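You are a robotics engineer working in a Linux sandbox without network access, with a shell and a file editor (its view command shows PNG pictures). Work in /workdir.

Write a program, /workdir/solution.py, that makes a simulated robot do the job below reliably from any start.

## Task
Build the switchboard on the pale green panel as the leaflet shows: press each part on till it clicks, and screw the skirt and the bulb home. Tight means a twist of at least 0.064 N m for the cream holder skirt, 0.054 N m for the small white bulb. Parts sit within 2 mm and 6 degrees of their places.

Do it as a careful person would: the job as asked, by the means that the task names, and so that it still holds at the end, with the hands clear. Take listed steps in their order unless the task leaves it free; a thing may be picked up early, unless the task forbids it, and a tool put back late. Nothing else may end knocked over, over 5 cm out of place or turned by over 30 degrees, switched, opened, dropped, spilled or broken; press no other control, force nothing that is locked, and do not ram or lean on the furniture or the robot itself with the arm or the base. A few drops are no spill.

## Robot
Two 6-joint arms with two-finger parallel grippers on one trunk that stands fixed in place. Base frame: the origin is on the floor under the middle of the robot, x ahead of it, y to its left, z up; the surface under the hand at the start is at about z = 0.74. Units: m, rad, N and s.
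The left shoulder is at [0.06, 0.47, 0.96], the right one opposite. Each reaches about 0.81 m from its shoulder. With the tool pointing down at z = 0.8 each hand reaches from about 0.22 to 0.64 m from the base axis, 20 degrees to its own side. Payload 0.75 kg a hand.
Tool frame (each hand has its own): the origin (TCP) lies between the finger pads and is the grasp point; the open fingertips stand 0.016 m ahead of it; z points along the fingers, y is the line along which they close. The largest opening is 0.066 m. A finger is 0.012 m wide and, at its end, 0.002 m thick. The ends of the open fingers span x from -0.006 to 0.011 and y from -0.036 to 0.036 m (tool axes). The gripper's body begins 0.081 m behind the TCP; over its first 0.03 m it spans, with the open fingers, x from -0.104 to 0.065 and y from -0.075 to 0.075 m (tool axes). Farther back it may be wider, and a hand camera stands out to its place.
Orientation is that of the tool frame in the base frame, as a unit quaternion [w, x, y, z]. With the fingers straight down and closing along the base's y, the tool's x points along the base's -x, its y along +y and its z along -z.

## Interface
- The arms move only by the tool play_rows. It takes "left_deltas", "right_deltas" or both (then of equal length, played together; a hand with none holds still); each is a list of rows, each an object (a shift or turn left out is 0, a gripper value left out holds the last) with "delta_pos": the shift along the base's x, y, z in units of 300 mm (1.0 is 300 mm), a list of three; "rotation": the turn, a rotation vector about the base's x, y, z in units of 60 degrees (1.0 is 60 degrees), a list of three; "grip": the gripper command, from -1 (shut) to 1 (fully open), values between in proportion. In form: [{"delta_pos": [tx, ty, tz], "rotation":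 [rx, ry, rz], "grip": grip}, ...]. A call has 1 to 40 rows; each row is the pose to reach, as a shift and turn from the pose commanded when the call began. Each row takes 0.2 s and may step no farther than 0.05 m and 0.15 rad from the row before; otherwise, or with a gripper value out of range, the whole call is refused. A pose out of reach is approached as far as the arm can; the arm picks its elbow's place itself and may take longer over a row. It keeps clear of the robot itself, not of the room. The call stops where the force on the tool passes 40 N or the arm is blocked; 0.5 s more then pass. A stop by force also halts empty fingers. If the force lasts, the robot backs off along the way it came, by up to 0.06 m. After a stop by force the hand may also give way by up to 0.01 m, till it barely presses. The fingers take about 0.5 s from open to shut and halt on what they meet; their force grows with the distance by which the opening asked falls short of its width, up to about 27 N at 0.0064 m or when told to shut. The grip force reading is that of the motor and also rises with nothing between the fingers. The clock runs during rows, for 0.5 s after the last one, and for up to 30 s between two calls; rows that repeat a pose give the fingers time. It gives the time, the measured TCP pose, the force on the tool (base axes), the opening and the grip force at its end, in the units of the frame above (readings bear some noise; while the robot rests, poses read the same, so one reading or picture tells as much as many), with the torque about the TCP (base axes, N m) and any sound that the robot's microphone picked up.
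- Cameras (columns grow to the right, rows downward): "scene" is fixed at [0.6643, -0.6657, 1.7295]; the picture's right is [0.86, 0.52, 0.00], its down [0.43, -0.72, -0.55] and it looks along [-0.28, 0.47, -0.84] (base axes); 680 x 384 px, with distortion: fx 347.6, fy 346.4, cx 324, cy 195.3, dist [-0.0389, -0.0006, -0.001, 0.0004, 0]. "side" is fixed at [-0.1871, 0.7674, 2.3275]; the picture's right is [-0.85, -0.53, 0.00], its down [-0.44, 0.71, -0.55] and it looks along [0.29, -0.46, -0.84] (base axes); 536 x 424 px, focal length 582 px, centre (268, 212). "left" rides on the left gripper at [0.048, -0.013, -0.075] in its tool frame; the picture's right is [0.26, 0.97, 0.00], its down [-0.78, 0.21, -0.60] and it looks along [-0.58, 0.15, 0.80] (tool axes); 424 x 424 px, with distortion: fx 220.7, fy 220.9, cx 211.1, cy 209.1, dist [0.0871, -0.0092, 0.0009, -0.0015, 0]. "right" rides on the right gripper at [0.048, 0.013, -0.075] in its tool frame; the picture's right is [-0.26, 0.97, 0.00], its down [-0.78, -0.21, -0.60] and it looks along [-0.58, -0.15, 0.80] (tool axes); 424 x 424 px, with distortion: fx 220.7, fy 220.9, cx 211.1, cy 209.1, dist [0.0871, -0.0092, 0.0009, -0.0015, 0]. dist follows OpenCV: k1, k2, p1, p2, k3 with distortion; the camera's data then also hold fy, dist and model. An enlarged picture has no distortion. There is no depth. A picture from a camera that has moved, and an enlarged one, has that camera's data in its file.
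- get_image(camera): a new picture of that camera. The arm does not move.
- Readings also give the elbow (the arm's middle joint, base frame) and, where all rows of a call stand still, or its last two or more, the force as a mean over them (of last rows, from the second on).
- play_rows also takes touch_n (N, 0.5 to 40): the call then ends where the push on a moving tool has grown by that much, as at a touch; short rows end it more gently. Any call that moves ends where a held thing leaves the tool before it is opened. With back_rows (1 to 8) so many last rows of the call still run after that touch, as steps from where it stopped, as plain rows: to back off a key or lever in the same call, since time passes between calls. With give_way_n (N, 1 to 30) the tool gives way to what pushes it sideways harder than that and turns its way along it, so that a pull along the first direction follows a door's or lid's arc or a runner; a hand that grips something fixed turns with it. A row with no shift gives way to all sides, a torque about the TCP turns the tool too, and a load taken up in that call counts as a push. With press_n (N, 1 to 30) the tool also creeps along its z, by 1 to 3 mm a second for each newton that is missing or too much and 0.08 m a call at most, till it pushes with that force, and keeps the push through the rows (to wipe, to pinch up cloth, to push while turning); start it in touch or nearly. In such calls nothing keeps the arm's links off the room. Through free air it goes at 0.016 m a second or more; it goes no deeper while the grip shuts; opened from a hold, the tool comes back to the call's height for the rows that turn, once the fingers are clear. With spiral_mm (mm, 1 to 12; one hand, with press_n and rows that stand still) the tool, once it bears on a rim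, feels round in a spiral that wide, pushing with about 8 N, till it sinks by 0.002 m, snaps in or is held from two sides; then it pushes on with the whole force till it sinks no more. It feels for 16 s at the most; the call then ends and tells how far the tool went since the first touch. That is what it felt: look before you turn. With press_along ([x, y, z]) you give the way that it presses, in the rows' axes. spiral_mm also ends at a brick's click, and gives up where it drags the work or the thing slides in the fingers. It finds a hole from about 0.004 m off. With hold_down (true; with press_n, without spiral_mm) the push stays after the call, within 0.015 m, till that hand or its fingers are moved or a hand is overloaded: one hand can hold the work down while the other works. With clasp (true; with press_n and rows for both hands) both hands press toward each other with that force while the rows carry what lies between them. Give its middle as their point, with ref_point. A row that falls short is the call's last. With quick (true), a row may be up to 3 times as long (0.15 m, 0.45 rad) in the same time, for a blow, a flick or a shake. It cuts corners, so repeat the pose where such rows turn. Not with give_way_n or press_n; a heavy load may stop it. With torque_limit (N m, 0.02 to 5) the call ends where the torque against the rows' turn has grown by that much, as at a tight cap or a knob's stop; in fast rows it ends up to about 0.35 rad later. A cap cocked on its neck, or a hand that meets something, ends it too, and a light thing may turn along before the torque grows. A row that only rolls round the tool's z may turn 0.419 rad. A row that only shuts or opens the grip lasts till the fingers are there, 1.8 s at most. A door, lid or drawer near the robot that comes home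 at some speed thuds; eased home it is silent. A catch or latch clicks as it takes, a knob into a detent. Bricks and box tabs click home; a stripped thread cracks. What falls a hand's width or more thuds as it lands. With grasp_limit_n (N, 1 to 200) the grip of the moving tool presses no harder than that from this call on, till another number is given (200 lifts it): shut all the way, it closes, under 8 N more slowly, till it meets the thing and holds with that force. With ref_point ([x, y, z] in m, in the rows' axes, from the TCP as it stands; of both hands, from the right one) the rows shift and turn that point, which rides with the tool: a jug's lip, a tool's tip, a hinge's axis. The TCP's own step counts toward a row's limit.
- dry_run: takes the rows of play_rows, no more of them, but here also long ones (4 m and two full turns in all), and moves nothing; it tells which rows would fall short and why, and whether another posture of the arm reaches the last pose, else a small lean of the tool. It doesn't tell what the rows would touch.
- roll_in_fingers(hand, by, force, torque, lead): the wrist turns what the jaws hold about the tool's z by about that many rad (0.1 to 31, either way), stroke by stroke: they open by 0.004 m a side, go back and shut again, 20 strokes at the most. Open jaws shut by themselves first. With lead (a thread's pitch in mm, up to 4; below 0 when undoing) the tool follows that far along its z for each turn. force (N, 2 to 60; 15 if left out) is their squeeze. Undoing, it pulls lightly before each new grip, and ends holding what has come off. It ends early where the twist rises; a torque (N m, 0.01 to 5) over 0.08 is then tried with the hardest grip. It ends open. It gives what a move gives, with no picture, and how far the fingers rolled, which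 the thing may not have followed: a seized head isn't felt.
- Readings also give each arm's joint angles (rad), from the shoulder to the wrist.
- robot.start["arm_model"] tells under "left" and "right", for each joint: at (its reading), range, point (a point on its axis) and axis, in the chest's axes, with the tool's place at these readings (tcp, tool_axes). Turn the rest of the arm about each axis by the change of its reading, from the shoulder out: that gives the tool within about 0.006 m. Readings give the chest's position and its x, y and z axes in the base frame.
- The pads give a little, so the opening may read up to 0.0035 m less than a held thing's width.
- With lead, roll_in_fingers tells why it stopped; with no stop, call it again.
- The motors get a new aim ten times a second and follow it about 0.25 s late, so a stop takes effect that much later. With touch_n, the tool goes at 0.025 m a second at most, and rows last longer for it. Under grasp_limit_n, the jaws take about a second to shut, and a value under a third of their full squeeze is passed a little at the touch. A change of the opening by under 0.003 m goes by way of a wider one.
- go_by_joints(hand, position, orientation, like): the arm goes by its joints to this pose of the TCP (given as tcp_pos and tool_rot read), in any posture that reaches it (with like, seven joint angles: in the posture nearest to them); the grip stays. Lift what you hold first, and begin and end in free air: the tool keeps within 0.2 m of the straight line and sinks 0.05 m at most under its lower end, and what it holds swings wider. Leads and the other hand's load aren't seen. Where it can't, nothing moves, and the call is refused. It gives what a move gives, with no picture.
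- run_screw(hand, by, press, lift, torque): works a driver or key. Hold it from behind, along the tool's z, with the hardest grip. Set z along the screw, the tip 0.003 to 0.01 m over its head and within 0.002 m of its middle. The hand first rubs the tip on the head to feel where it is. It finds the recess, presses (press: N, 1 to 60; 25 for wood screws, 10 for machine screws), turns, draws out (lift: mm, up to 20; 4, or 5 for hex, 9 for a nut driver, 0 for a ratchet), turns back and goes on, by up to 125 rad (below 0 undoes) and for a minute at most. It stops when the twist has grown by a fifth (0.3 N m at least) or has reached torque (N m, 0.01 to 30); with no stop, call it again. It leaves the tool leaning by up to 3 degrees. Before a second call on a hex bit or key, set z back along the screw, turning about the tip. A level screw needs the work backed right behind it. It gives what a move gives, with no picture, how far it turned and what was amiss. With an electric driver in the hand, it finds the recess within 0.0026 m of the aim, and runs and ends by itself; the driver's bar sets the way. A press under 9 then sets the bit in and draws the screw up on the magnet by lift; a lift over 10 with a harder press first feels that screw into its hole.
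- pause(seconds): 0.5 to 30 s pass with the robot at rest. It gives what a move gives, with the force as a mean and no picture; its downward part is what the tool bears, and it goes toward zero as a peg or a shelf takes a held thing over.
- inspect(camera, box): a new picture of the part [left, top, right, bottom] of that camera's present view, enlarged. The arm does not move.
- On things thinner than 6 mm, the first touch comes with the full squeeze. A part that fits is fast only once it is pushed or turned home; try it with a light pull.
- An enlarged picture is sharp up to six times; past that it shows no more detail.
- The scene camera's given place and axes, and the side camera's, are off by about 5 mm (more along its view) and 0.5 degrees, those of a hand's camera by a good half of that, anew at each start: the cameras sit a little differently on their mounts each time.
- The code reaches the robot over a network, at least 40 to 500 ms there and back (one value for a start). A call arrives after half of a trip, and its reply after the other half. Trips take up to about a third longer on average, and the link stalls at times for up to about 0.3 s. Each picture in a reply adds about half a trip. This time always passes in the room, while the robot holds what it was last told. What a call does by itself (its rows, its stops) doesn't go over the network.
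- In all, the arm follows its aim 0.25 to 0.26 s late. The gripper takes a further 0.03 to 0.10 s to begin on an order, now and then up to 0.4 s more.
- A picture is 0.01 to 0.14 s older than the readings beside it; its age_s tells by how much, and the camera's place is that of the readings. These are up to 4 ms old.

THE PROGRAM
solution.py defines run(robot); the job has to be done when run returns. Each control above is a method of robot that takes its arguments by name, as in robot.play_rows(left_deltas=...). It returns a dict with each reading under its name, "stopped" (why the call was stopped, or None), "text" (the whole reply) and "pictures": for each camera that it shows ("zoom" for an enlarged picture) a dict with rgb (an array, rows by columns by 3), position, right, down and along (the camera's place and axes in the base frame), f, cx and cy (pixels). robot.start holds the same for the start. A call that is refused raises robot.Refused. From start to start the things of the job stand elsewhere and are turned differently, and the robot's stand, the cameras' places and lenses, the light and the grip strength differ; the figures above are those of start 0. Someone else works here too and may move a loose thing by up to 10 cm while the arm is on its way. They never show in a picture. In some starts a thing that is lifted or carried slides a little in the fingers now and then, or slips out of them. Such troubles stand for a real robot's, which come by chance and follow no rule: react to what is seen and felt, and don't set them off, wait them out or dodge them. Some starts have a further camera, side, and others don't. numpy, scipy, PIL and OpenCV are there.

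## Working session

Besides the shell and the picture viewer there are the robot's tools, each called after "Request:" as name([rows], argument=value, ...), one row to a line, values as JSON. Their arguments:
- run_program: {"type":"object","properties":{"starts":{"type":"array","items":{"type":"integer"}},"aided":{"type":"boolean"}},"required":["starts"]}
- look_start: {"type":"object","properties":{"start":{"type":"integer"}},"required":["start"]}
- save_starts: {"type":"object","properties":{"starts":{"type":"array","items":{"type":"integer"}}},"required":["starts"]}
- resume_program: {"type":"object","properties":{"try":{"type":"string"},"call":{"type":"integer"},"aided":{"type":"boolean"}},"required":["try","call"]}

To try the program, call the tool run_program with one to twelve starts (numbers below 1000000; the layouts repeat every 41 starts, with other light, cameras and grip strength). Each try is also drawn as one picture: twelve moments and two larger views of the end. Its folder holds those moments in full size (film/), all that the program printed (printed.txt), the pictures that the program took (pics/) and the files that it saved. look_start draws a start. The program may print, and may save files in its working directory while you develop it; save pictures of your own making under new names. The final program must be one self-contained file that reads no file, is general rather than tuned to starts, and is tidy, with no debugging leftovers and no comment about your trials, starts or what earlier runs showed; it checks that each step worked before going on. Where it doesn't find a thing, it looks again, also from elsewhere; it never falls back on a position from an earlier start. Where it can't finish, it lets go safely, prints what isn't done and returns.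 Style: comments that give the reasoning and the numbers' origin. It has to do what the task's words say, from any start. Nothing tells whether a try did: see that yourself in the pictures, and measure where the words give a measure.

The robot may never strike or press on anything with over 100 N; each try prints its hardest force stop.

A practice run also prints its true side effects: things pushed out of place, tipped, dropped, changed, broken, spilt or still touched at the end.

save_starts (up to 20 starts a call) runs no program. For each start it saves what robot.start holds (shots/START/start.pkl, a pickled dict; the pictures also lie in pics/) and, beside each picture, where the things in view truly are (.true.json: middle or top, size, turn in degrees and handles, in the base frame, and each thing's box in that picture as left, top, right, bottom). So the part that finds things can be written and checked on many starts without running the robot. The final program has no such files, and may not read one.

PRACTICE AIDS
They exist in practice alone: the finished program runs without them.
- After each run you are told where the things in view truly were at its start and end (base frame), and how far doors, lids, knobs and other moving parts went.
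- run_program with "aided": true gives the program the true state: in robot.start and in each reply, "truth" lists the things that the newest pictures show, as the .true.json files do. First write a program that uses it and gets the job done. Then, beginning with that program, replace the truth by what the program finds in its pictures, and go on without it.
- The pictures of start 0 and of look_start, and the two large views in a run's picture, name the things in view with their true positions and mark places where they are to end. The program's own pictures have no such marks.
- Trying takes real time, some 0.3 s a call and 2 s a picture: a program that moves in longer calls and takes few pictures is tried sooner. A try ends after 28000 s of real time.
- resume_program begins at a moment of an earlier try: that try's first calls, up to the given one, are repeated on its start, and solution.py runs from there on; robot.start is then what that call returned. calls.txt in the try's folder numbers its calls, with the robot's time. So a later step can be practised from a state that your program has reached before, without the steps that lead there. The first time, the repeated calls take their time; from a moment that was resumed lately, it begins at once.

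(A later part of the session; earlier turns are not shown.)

View /workdir/view/a.png

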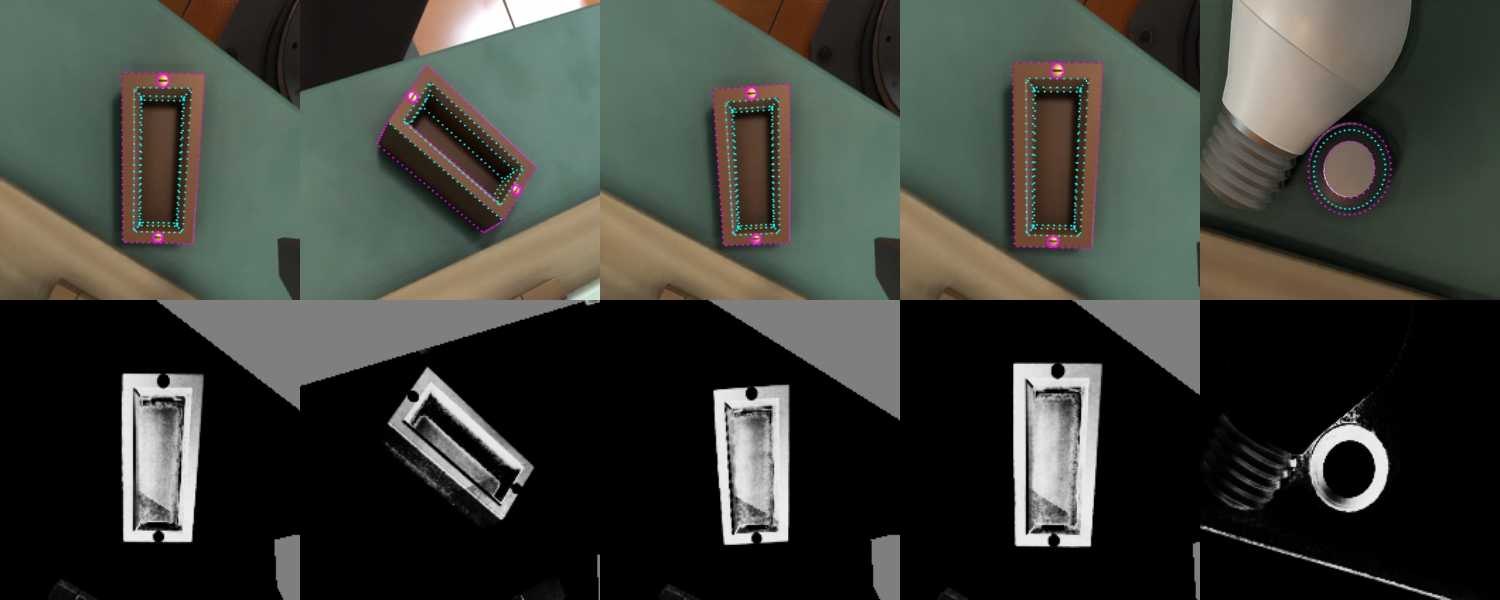

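```bash
cd /workdir && wc -l src/*.py && cat src/f_find.py
```

```text
   121 src/a_geometry.py
   306 src/b_arm.py
   100 src/c_panel.py
   158 src/d_shapes.py
   108 src/d_table.py
   172 src/e_room.py
   209 src/f_find.py
    90 src/f_fit.py
   300 src/g_plan.py
   190 src/h_work.py
   166 src/i_sight.py
   247 src/j_hands.py
   102 src/k_screw.py
   215 src/l_job.py
  2484 total
# ---------------------------------------------------------------------------------------------
# Finding parts by their colours
# ---------------------------------------------------------------------------------------------

# Colours as (log green, log red/green, log blue/green), counted from those of the board's wood,
# which takes out exposure and colour cast. Each has its middle on faces that look up, and its
# spread: to the dark side (shade), to the bright side, and in hue.
GROUNDS = {"board": ((0, 0, 0), (0.55, 0.2, 0.05)), "table": ((-0.21, -0.4, 0.15), (0.55, 0.25, 0.06)),
           "panel": ((0.39, -0.24, 0.2), (0.5, 0.12, 0.04)), "cup": ((-0.25, 0.1, -0.05), (0.6, 0.15, 0.05))}
PAINTS = {"black": ((-0.9, -0.14, 0.25), (1.2, 0.3, 0.1)), "white": ((0.45, -0.13, 0.22), (0.5, 0.3, 0.06)),
          "grey": ((0.25, -0.16, 0.26), (0.5, 0.25, 0.06)), "cream": ((0.44, -0.1, 0.14), (0.45, 0.3, 0.05)),
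          "brown": ((-0.6, 0.27, -0.05), (0.7, 0.3, 0.08)), "red": ((-0.9, 1.05, 0.12), (0.9, 0.5, 0.3)),
          "blue": ((-0.05, -0.58, 0.65), (0.6, 0.3, 0.15)), "steel": ((-0.05, -0.12, 0.22), (0.5, 0.5, 0.08)),
          "brass": ((0.2, 0.12, -0.45), (0.7, 0.4, 0.2))}
# Paints that make up one blob, and the main colours of the parts that such a blob may be.
FAMILIES = ((("black", "steel"), ("black",)), (("brown",), ("brown",)), (("red",), ("red",)),
            (("white", "grey", "cream", "blue", "brass"), ("white", "grey", "cream", "steel")))


def likeness(colours, middle, spread):
    off = colours - np.array(middle, np.float32)
    light = off[..., 0] / np.where(off[..., 0] < 0, spread[0], spread[1])
    return np.exp(-0.5 * (light ** 2 + (off[..., 1] ** 2 + off[..., 2] ** 2) / spread[2] ** 2))


def paint_odds(view, room):
    """For each paint a half-size map: 1 where a pixel has it, -1 where not, 0 where unknown."""
    logs = np.log(cv2.resize(view.rgb.astype(np.float32), None, fx=0.5, fy=0.5,
                             interpolation=cv2.INTER_AREA) + 4)
    colours = np.dstack([logs[..., 1], logs[..., 0] - logs[..., 1], logs[..., 2] - logs[..., 1]])
    pixels = np.moveaxis(np.indices(logs.shape[:2])[::-1], 0, -1).reshape(-1, 2) * 2 + 0.5
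    ground = view.on_level(pixels, BOARD_Z)
    local = carry(inverse(room.panel), ground)[:, :2]
    known = ((local > TABLE_CORNERS[0]) & (local < TABLE_CORNERS[1])).all(1)
    known &= ~hidden(ground, view.eye, np.vstack([view.screens, room.screens()]))
    known, near, expected = known.reshape(logs.shape[:2]), {}, np.zeros_like(colours)
    fixtures = room.fixtures()
    for name in ("table", "board", "panel"):
        flat = np.c_[ground[:, :2], np.full(len(ground), fixtures[name].pose[2, 3])]
        beyond = fixtures[name].distance(flat).reshape(known.shape)
        expected[beyond < 0], near[name] = GROUNDS[name][0], beyond < 25 * MM
    near["cup"] = near["board"]
    # The light's own colour is what most of the ground agrees on; it may drift over the picture.
    surplus = colours - expected
    cast = np.median(surplus[known], 0) if known.any() else np.zeros(3, np.float32)
    for reach in (80, 80, 30):
        weight = (likeness(surplus - cast, (0, 0, 0), (0.25, 0.25, 0.06)) * known).astype(np.float32)
        total = cv2.blur(np.dstack([surplus * weight[..., None], weight]), (2 * reach + 1,) * 2)
        cast = (total[..., :3] + 0.02 * cast) / (total[..., 3:] + 0.02)
    colours -= cast
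    bare = np.max([likeness(colours, *GROUNDS[name]) * near[name] for name in GROUNDS], 0) + 0.04
    odds = [0.6 * likeness(colours, *PAINTS[name]) for name in PAINTS]
    return np.array([(paint - bare) / (paint + bare) * known for paint in odds], np.float32)


def paint_gain(shape, poses, views):
    """For each pose, the area (a view) in which the pictures have the shape's paints, less the rest."""
    paints = np.array([list(PAINTS).index(colour) for colour in shape.spot_colours])
    # Sides take on the colour of the ground, so they count half.
    trust = 0.75 + 0.25 * np.clip(2 * poses[:, 2, :3] @ shape.spot_normals.T - 1, -1, 1)
    points, gain = carry(poses, shape.spots), 0.0
    for view in views:
        toward = ((view.eye - poses[:, :3, 3])[:, None] @ poses[:, :3, :3])[:, 0]
        sizes = shape.spot_sizes[(toward @ DIRECTIONS.T).argmax(1)]
        pixels = view.project(points)[0]
        column, row = np.moveaxis((np.clip(pixels, 0, view.size - 1) / 2).astype(int), -1, 0)
        gain = gain + (sizes * trust * view.odds[paints, row, column] * view.contains(pixels)).sum(1)
    return gain / len(views)


def resting(shape, rotations, places, room):
    """Poses with the shape's middle over the places (x, y) and its lowest point on the floor."""
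    heights = (shape.corners - shape.middle) @ rotations[:, 2].T
    middles = np.c_[places, np.zeros(len(places))]
    middles[:, 2] = room.floor(middles) - heights.min(0)
    return frame(rotations, middles - rotations @ shape.middle)


def paint_search(kind, rest, spots, views, room, rng):
    """The best pose by paint for one way of lying, with the middle near one of the spots (x, y)."""
    count = 80 if kind.shape.rounded and rest[2, 2] ** 2 > 0.9 else 260
    # A guess is x, y, yaw, and two small tilts.
    guesses = np.c_[spots[rng.integers(len(spots), size=count)], rng.uniform(-np.pi, np.pi, count),
                    np.zeros((count, 2))]
    for spread in (1, 0.6, 0.35, 0):
        rotations = spin(2, guesses[:, 2]) @ spin(0, guesses[:, 3]) @ spin(1, guesses[:, 4]) @ rest
        poses = resting(kind.shape, rotations, guesses[:, :2], room)
        gains = paint_gain(kind.shape, poses, views) * (1 - 0.3 * (guesses[:, 3:] ** 2).sum(1))
        best = np.argsort(-gains)[:5]
        jitter = rng.normal(size=(60, 5)) * [3 * MM, 3 * MM, 0.2, 0.15, 0.15] * spread
        guesses = np.vstack([guesses[best], np.repeat(guesses[best], 12, 0) + jitter])
    return gains[best[0]], poses[best[0]]


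def lying_doubt(shift, rise, tilt, yaw):
    return np.diag([shift * MM, shift * MM, rise * MM, tilt * DEG, tilt * DEG, yaw * DEG]) ** 2


def refine(kind, pose, views, room, blurs=(2.5, 2, 1.5, 1.2, 1, 0.7, 0.5, 0.4)):
    """Fit a loose part to the edges: flat on its floor, unless a tilted pose fits plainly better."""
    shape, screens = kind.shape, [np.vstack([v.screens, room.screens()]) for v in views]
    free, free_share = fit(shape, pose, views, lying_doubt(5, 4, 14, 15), screens, blurs)
    up = free[2, :3]
    turned = (np.array(kind.rests)[:, None] @ kind.turns[:, :3, :3])[:, :, 2].reshape(-1, 3)
    level = turned[(turned @ up).argmax()]
    if shape.rounded:
        level = np.r_[unit(up[:2]) * np.linalg.norm(level[:2]), level[2]]
    righting = unit(np.cross(level, up)) * angle_between(level, up)
    middle = carry(free, shape.middle[None])[:, :2]
    flat = resting(shape, (free[:3, :3] @ turn(righting))[None], middle, room)[0]
    flat, flat_share = fit(shape, flat, views, lying_doubt(5, 1.2, 0.5, 15), screens, blurs[2:])
    return (free, free_share) if free_share > flat_share + 0.04 else (flat, flat_share)


def views_on(point, views, most=3):
    """Those of the views that show the point, the most central first."""
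    showing = [(np.abs(v.project(point)[0] - v.size / 2).max(), k) for k, v in enumerate(views)
               if v.contains(v.project(point)[0], 4) and not hidden(point[None], v.eye, v.screens)[0]]
    return [views[k] for _, k in sorted(showing)[:most]]


def identify(spots, area, names, views, room, kinds, rng):
    """The thing that best explains a blob whose pixels lie over the spots, or None."""
    def judge(name, pose):
        shape = kinds[name].shape
        pose, share = refine(kinds[name], pose, views, room)
        gain = paint_gain(shape, pose[None], views)[0]
        purity = gain / shape.spot_sizes.sum(1).mean()
        # Most parts stand upright, which decides between poses that look alike.
        return (gain * share ** 1.5 * (1 + 0.06 * pose[2, 2]),
                Thing(name, kinds[name], pose, share * min(purity / 0.4, 1)))

    tries = []
    for name in names:
        kind = kinds[name]
        if 0.25 * area < kind.shape.spot_sizes.sum(1).max() < 9 * area:
            tries += [(*paint_search(kind, rest, spots, views, room, rng), name) for rest in kind.rests]
    tries.sort(key=lambda entry: -entry[0])
    judged = [judge(name, pose) for gain, pose, name in tries[:7] if gain > max(0.6 * tries[0][0], 0)]
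    if not judged:
        return None
    best = max(judged, key=lambda entry: entry[0])[1]
    if 0.15 < best.quality < 0.5:
        # A poor fit may be a part that lies tipped, on the board's edge or on something else.
        for tip in turn(20 * DEG * spin(2, np.arange(4) * np.pi / 2)[:, 0] @ room.panel[:3, :3].T):
            judged.append(judge(best.name, frame(tip, best.middle - tip @ best.middle) @ best.pose))
    return max(judged, key=lambda entry: entry[0])[1]


def blobs(view, paints):
    """Pixels (of the full picture) of each patch that has one of the paints."""
    odds = view.odds[[list(PAINTS).index(paint) for paint in paints]].max(0)
    mask = (cv2.GaussianBlur(odds, (0, 0), 1.2) > 0.25).astype(np.uint8)
    for contour in cv2.findContours(mask, cv2.RETR_EXTERNAL, cv2.CHAIN_APPROX_SIMPLE)[0]:
        filled = cv2.drawContours(np.zeros_like(mask), [contour], 0, 1, -1)
        yield np.argwhere(filled)[:, ::-1] * 2 + 0.5


def find_things(views, room, kinds, rng, near=None, within=np.inf):
    """The parts in the views that the room doesn't hold yet, optionally only those near a point."""
    patches, found = [], room.loose()
    known = len(found)
    for view in views:
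        view.odds = paint_odds(view, room)
        for paints, colours in FAMILIES:
            names = [name for name, kind in kinds.items() if kind.colour in colours]
            patches += [(view, pixels, names) for pixels in blobs(view, paints)]
    # A second round takes up what is left of blobs in which two parts touch.
    for view, pixels, names in sorted(patches, key=lambda patch: -len(patch[1])) * 2:
        whole = len(pixels)
        for thing in found:
            hull = cv2.convexHull(view.project(thing.corners)[0].astype(np.float32))
            cover = cv2.fillConvexPoly(np.zeros(view.size[::-1], np.uint8), hull.astype(np.int32), 1)
            cover = cv2.dilate(cover, np.ones((7, 7), np.uint8))
            pixels = pixels[cover[pixels[:, 1].astype(int), pixels[:, 0].astype(int)] == 0]
        points = view.on_level(pixels, BOARD_Z + 12 * MM)
        if near is not None:
            points = points[np.linalg.norm((points - near)[:, :2], axis=1) < within]
        if len(points) < max(8, 0.15 * whole):
            continue
        middle = points.mean(0)
        area = len(points) * (2 * np.linalg.norm(middle - view.eye) / view.f) ** 2
        # The smallest part, a bush, shows 150 square mm.
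        if area < 60 * MM ** 2:
            continue
        chosen = [view] + [v for v in views_on(middle, views) if v is not view][:2]
        spots = middle + (points - middle) * rng.uniform(0, 1, (len(points), 1))
        spots = spots[:, :2] + rng.normal(size=(len(spots), 2)) * 3 * MM
        thing = identify(spots, area, names, chosen, room, kinds, rng)
        if thing and thing.quality > 0.2 and not any(overlap(thing, other) for other in found):
            found.append(thing)
    return found[known:]


def overlap(a, b):
    """Whether two things claim the same room."""
    return any(solid.distance(carry(one.pose, one.kind.shape.spots)).min() < -3 * MM
               or solid.distance(one.middle) < 0
               for one, other in ((a, b), (b, a)) for solid in other.kind.solids(other.pose))


def find_leaflet(views, panel):
    """The leaflet's pose from its edges, or None."""
    fits = [fit(LEAFLET, leaflet_pose(panel, yaw * DEG, aside * MM), views, lying_doubt(15, 2, 1.5, 5),
                blurs=(10, 8, 6, 6, 4, 3, 2, 1, 0.7))
            for yaw in (-4.5, 0, 4.5) for aside in (-45, -22, 0, 22, 45)]
    pose, share = max(fits, key=lambda entry: entry[1])
    log('leaflet %.2f' % share, (pose - panel)[:3, 3] * 1e3)  #DEV
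    return pose if share > 0.7 else None
```

```bash
cd /workdir && cat src/h_work.py src/f_fit.py
```

```text
# ---------------------------------------------------------------------------------------------
# Getting about and looking
# ---------------------------------------------------------------------------------------------

# The leaflet's steps. Each has its part and seat, and in mm: how high the part sits above the
# panel, over what depth it slides in, and how far above home its catch or thread begins to bear.
Step = collections.namedtuple("Step", "part seat height depth bearing")
STEPS = [Step(part, seat, *np.array(lengths) * MM) for part, seat, *lengths in (
    ("breaker", "breaker", 0, 4, 2.5), ("white base", "white base", 0, 4, 2.5),
    ("brown base", "brown base", 0, 4, 2.5), ("white carrier", "white base", 8, 11, 9),
    ("brown carrier", "brown base", 8, 11, 9), ("switch", "switch 1", 0, 4, 2.5),
    ("switch", "switch 2", 0, 4, 2.5), ("switch", "switch 3", 0, 4, 2.5),
    ("bush", "bush 1", 0, 4, 2.5), ("bush", "bush 2", 0, 4, 2.5),
    ("regulator", "regulator", 0, 4, 2.5), ("lamp body", "lamp body", 0, 4, 2.5),
    ("knob", "regulator", 24, 10, 5.5), ("lens", "lamp body", 17, 8, 4),
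    ("holder", "holder", 0, 4, 2.5), ("outlet base", "outlet base", 0, 4, 2.5),
    ("skirt", "holder", 16, 22, 5.5), ("cover", "outlet base", 13, 7, 4.5),
    ("bulb", "holder", 19, 19, 10.5))]


def square(middle, half_x, half_y):
    return middle + np.array([(a * half_x, b * half_y, 0) for a in (-1, 1) for b in (-1, 1)])


class Eyes:
    """Moves the hands through free air and keeps the picture of the room up to date."""

    def __init__(self, robot):
        self.robot, self.arms = robot, [Arm(robot, name) for name in ("right", "left")]
        self.kinds, self.rng = part_kinds(), np.random.default_rng(0)
        # The steps still to do, and for a seat how many catches there could not be made to click.
        self.steps, self.doubts, self.active = list(STEPS), {}, None
        # The panel stands about here; this only tells the first look where to go.
        self.room = Room(frame(position=(0.41, 0.08, PANEL_Z)))

    @property
    def wanted(self):
        return [step.part for step in self.steps]

    # ----- getting about

    def parked(self, arm):
        return arm.joints_for(frame(spin(2, 0.3 * arm.side) @ DOWNWARD, (0.3, 0.55 * arm.side, 1.0)))

    def travel(self, arm, goal, opening=None, hold=None, rest=1):
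        """Take the arm, and what it holds, to joint angles, with the other arm parked."""
        if self.active not in (arm, None):
            self.travel(self.active, self.parked(self.active), rest=0)
        self.active = arm
        if not arm.aim_known:
            # Rows count from the robot's aim, so any doubt about it would spoil all later moves.
            with contextlib.suppress(self.robot.Refused):
                arm.jump(arm.aim)
        points = hand_at(max(arm.width, opening or 0))
        if hold:
            points = np.vstack([points, hold.spots[::2]])
        solids = self.room.solids(arm, hold and hold.thing)
        arm.follow(find_way(arm, goal, points, solids), rest, opening)

    def nearest_arm(self, point):
        """The arm whose shoulder is nearer, with 8 cm allowed for the one that is at work."""
        return min(self.arms, key=lambda arm: np.linalg.norm(arm.shoulder - point) - 0.08 * (arm is self.active))

    def view_of(self, arm, target, half, distances, sight=-UP):
        """Look at a square round the target, as nearly along the line of sight as the room allows."""
        q, tools, sights = aimed_poses(arm, target, distances, self.rng, 4000, 70 * DEG)
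        order = np.argsort(angle_between(sights, sight) + 0.12 * np.abs(q - arm.q).sum(1))[:200]
        order = order[clearance(tools[order], hand_at(FULL_OPENING), self.room.solids(arm)) > 25 * MM]
        if not len(order):
            return None
        self.travel(arm, q[order[0]], FULL_OPENING)
        return arm.look(target + half * np.r_[np.eye(3), -np.eye(3)], 1.0)

    # ----- calibrating

    def find_panel(self):
        for y in (0, -0.12, 0.12, -0.06, 0.06, -0.2, 0.2):
            target = np.array([0.44, y, PANEL_Z])
            view = self.view_of(self.nearest_arm(target), target, 0.19, (0.3, 0.36))
            match = view and match_dots(view)
            if match:
                return frame(position=(view.on_level(match[1], PANEL_Z) - DOTS[match[0]]).mean(0))
        raise Trouble("the panel is not to be seen")

    def sight_panel(self, arm, count=12):
        """Look at the panel's dots from postures that differ as much as they can."""
        middle = carry(self.room.panel, DOTS).mean(0)
        q, tools, _ = aimed_poses(arm, middle, (0.21, 0.36), self.rng, 6000)
        # The arm is not calibrated yet and may be 3 cm from where it is thought to be.
        q = q[clearance(tools, HAND_BODY, self.room.solids(arm), 0.04) > 0.035]
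        q = q[clearance(arm.pose_at(q), fingers_at(FULL_OPENING), self.room.solids(arm), 0.04) > 0.035]
        chosen = [0]
        while len(chosen) < count:
            apart = np.linalg.norm((q[:, None] - q[chosen]) * [3, 3, 2, 1.5, 1.5, 0.5], axis=2)
            chosen.append(apart.min(1).argmax())
        for posture in sorted(q[chosen], key=lambda posture: posture[5] * -np.sign(arm.q[5])):
            self.travel(arm, posture, rest=2)
            view = arm.look(square(middle, 0.085, 0.125), 1.0)
            match = match_dots(view)
            if match:
                yield (arm, view, *match)

    def calibrate(self):
        for arm in self.arms:
            arm.jump(self.parked(arm))
        self.room = Room(self.find_panel())
        sightings = []
        for arm in sorted(self.arms, key=lambda arm: arm is not self.active):
            own = list(self.sight_panel(arm))
            if len(own) < 8:
                own += self.sight_panel(arm)
            if len(own) < 6:
                raise Trouble(f"the {arm.name} hand sees too little of the panel")
            sightings += own
        panel, misfit = calibrate(sightings)
        log('cal', len(sightings), panel[:3, 3], turn_vector(panel[:3, :3]) / DEG, misfit * 1e3)  #DEV
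        if misfit > 1.5 * MM:
            raise Trouble("the arms could not be calibrated")
        self.room = Room(panel)

    # ----- finding parts

    def update(self, views, near=None, within=np.inf):
        """Replace the loose things near a point by those that the views show there."""
        room = self.room
        room.things = [t for t in room.things
                       if t.seated or near is not None and np.linalg.norm((t.middle - near)[:2]) > within]
        kinds = {name: self.kinds[name] for name in dict.fromkeys(self.wanted)}
        found = find_things(views, room, kinds, self.rng, near, within + 25 * MM)
        room.things += found
        show_found(self, views, found)  #DEV
        return found

    def survey(self):
        """Look over the whole table, row by row, on a lattice that differs each time."""
        lattice = [(x, y, 0) for k, y in enumerate(np.arange(-0.58, 0.4, 0.16))
                   for x in (-0.09, 0.07, 0.23)[::(-1) ** k]]
        targets = carry(self.room.panel, lattice + self.rng.uniform(-0.02, 0.02, 3) * [1, 1, 0])
        targets[:, 2], views = BOARD_Z, []
        for arm in sorted(self.arms, key=lambda arm: arm is not self.active):
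            own = targets[targets[:, 1] * arm.side > 0][::-arm.side]
            views += [self.view_of(arm, target, 0.13, (0.28, 0.33)) for target in own]
        views = [view for view in views if view]
        leaflet = find_leaflet(views, self.room.panel)
        if leaflet is not None:
            self.room.leaflet, self.room.leaflet_doubt = leaflet, np.zeros(3)
        self.update(views)
        self.room.unseen = []

    def look_round(self, point, half, distances, within):
        """Look at a place from above and from aside, and take over what lies there."""
        arm = self.nearest_arm(point)
        aslant = spin(2, self.rng.choice([-1, 1]) * 60 * DEG) @ unit((point - arm.shoulder) * [1, 1, 0])
        views = [self.view_of(arm, point, half, distances, sight) for sight in (-UP, 0.7 * aslant - UP)]
        views = [view for view in views if view]
        return self.update(views, point, within) if views else []

    def search_near(self, point):
        """A part that is moved, or that falls, stays within about 12 cm of where it was."""
        self.look_round(np.r_[point[:2], BOARD_Z], 0.16, (0.27, 0.33), 0.14)

    def examine(self, thing):
        """Look closely at a thing that has been seen from afar; search near by if it has gone."""
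        radius = thing.kind.shape.radius
        found = self.look_round(thing.middle, radius + 25 * MM, (0.14, 0.2), 12 * MM + radius / 2)
        for other in found:
            other.examined = np.linalg.norm(other.middle - thing.middle) < 25 * MM
        self.room.things = [t for t in self.room.things if not (t.examined and t.quality < 0.33)]
        if not any(other.examined for other in found) and thing.quality > 0.3:
            self.search_near(thing.middle)

    def locate(self, name, seat):
        """A loose part of this name, freshly examined."""
        family = next(colours for _, colours in FAMILIES if self.kinds[name].colour in colours)
        for thing in self.room.loose():
            thing.examined = False
        for _ in range(3):
            for _ in range(8):
                loose = self.room.loose()
                named = [t for t in loose if t.name == name]
                if any(t.examined for t in named):
                    return next(t for t in named if t.examined)
                # Failing the name, it may have been taken for another part of its colour.
                named = named or [t for t in loose if t.kind.colour in family and not t.examined and (
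                    t.quality < 0.45 or [u.name for u in loose].count(t.name) > self.wanted.count(t.name))]
                if not named:
                    break
                self.examine(min(named, key=lambda t: np.linalg.norm(t.middle - seat[:3, 3]) - t.quality))
            self.survey()
        raise Trouble(f"the {name} is not to be found")
# ---------------------------------------------------------------------------------------------
# Fitting a shape to the edges in pictures
# ---------------------------------------------------------------------------------------------

def slopes(view):
    """The picture's structure tensor, on a scale that gives dark things their contrast too."""
    if not hasattr(view, "tensor"):
        light = cv2.GaussianBlur(np.log(view.rgb.astype(np.float32) + 14), (0, 0), 1.1)
        gx, gy = (cv2.Sobel(light, -1, k, 1 - k) / 8 for k in (1, 0))
        view.tensor = np.dstack([(gx * gx).mean(2), (gx * gy).mean(2), (gy * gy).mean(2)])
    return view.tensor


def match_edges(shape, pose, view, blur, screens):
    """Compare the shape's outline with the picture, looking some `blur` metres to each side.

    Gives for each sample that should show: its point, the direction in which it can be told
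    to move, how far the picture's edge lies that way, its weight, and how well it is found.
    """
    ids, marks = shape.outline(carry(inverse(pose), view.eye[None])[0])
    points, ways = carry(pose, shape.edge_points[ids]), shape.edge_ways[ids] @ pose[:3, :3].T
    pixels, depth = view.project(points)
    keep = view.contains(pixels, 4) & ~hidden(points, view.eye, screens)
    if keep.sum() < 6:
        return None
    points, ways, pixels, depth = points[keep], ways[keep], pixels[keep], depth[keep]
    across = np.cross(unit(points - view.eye), ways)
    weights = marks[keep] * shape.edge_lengths[ids[keep]] * np.linalg.norm(across, axis=1)
    across = unit(across)
    run = unit(view.project(points + 1e-4 * ways)[0] - pixels)
    normal = np.c_[-run[:, 1], run[:, 0]]
    scale = ((view.project(points + 1e-4 * across)[0] - pixels) * normal).sum(1) / 1e-4
    normal, scale = normal * np.sign(scale)[:, None], np.maximum(np.abs(scale), 1)
    width = np.maximum(blur * scale, 0.8)[:, None]
    reach = int(min(2.6 * np.median(width), 60)) + 2
    steps = np.arange(-reach, reach + 1)
    line = (pixels[:, None] + steps[:, None] * normal[:, None]).astype(np.float32)
    xx, xy, yy = np.moveaxis(cv2.remap(slopes(view), line, None, cv2.INTER_LINEAR), -1, 0)
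    nx, ny = normal[:, :1], normal[:, 1:]
    power = np.maximum(xx * nx * nx + 2 * xy * nx * ny + yy * ny * ny, 1e-10)
    slope = np.sqrt(power)
    before, here, after = slope[:, :-2], slope[:, 1:-1], slope[:, 2:]
    offsets = steps[1:-1] + 0.5 * (before - after) / np.minimum(before - 2 * here + after, -1e-6)
    # An edge counts by its slope (0.015 a pixel is thrice the grain) and if it runs the right way.
    strength = ((here >= before) & (here > after)) * here ** 2 / (here ** 2 + 0.015 ** 2)
    strength *= np.minimum(power / (xx + yy + 1e-10), 1)[:, 1:-1] ** 5
    belief = strength * np.exp(-0.5 * (offsets / width) ** 2)
    found = belief.max(1)
    belief *= strength * np.sqrt(here)
    shifts = (belief * offsets).sum(1) / (belief.sum(1) + 1e-9) / scale
    return points, across, shifts, weights, found


def fit(shape, pose, views, doubt, screens=None, blurs=(2.0, 1.5, 1.0, 0.7, 0.5, 0.35, 0.3), prior=None):
    """Move a shape onto the edges in the views; gives its pose and the share of edges found.

    `doubt` is the 6 x 6 covariance (shift of the middle, turn) of the prior pose, which is the
    starting pose unless given. `screens` holds, for each view, the faces that hide things.
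    """
    prior = pose if prior is None else prior
    screens = screens or [view.screens for view in views]
    stiffness, share = np.linalg.inv(doubt), 0.0
    # Each camera's own place is uncertain too, so each view may see the shape a little shifted.
    for view in views:
        view.shift = np.zeros(3)
    for blur in np.array(blurs) * MM:
        middle = carry(pose, shape.middle[None])[0]
        astray = np.r_[middle - carry(prior, shape.middle[None])[0],
                       turn_vector(pose[:3, :3] @ prior[:3, :3].T)]
        matrix, pull, seen, due, terms = stiffness.copy(), -stiffness @ astray, 0.0, 1e-9, []
        for view, screen in zip(views, screens):
            matched = match_edges(shape, shifted(pose, view.shift), view, blur, screen)
            if matched is None:
                continue
            points, across, shifts, weights, found = matched
            seen, due = seen + weights @ found, due + weights.sum()
            rows = np.c_[across, np.cross(points - view.shift - middle, across)]
            # Each 8 mm of edge counts as one measurement, good to about the blur.
            weighted = rows.T * weights * found / (8 * MM) / (0.2 * MM + 0.6 * blur) ** 2
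            own, own_pull = weighted @ rows, weighted @ (shifts + across @ view.shift)
            give = np.linalg.inv(own[:3, :3] + np.eye(3) / view.doubt ** 2)
            matrix += own - own[:, :3] @ give @ own[:3]
            pull += own_pull - own[:, :3] @ give @ own_pull[:3]
            terms.append((view, give @ own_pull[:3], give @ own[:3]))
        step = np.linalg.solve(matrix, pull)
        for view, shift, slope in terms:
            view.shift = shift - slope @ step
        rotation = turn(step[3:])
        pose, share = frame(rotation, middle + step[:3] - rotation @ middle) @ pose, seen / due
    return pose, share
```

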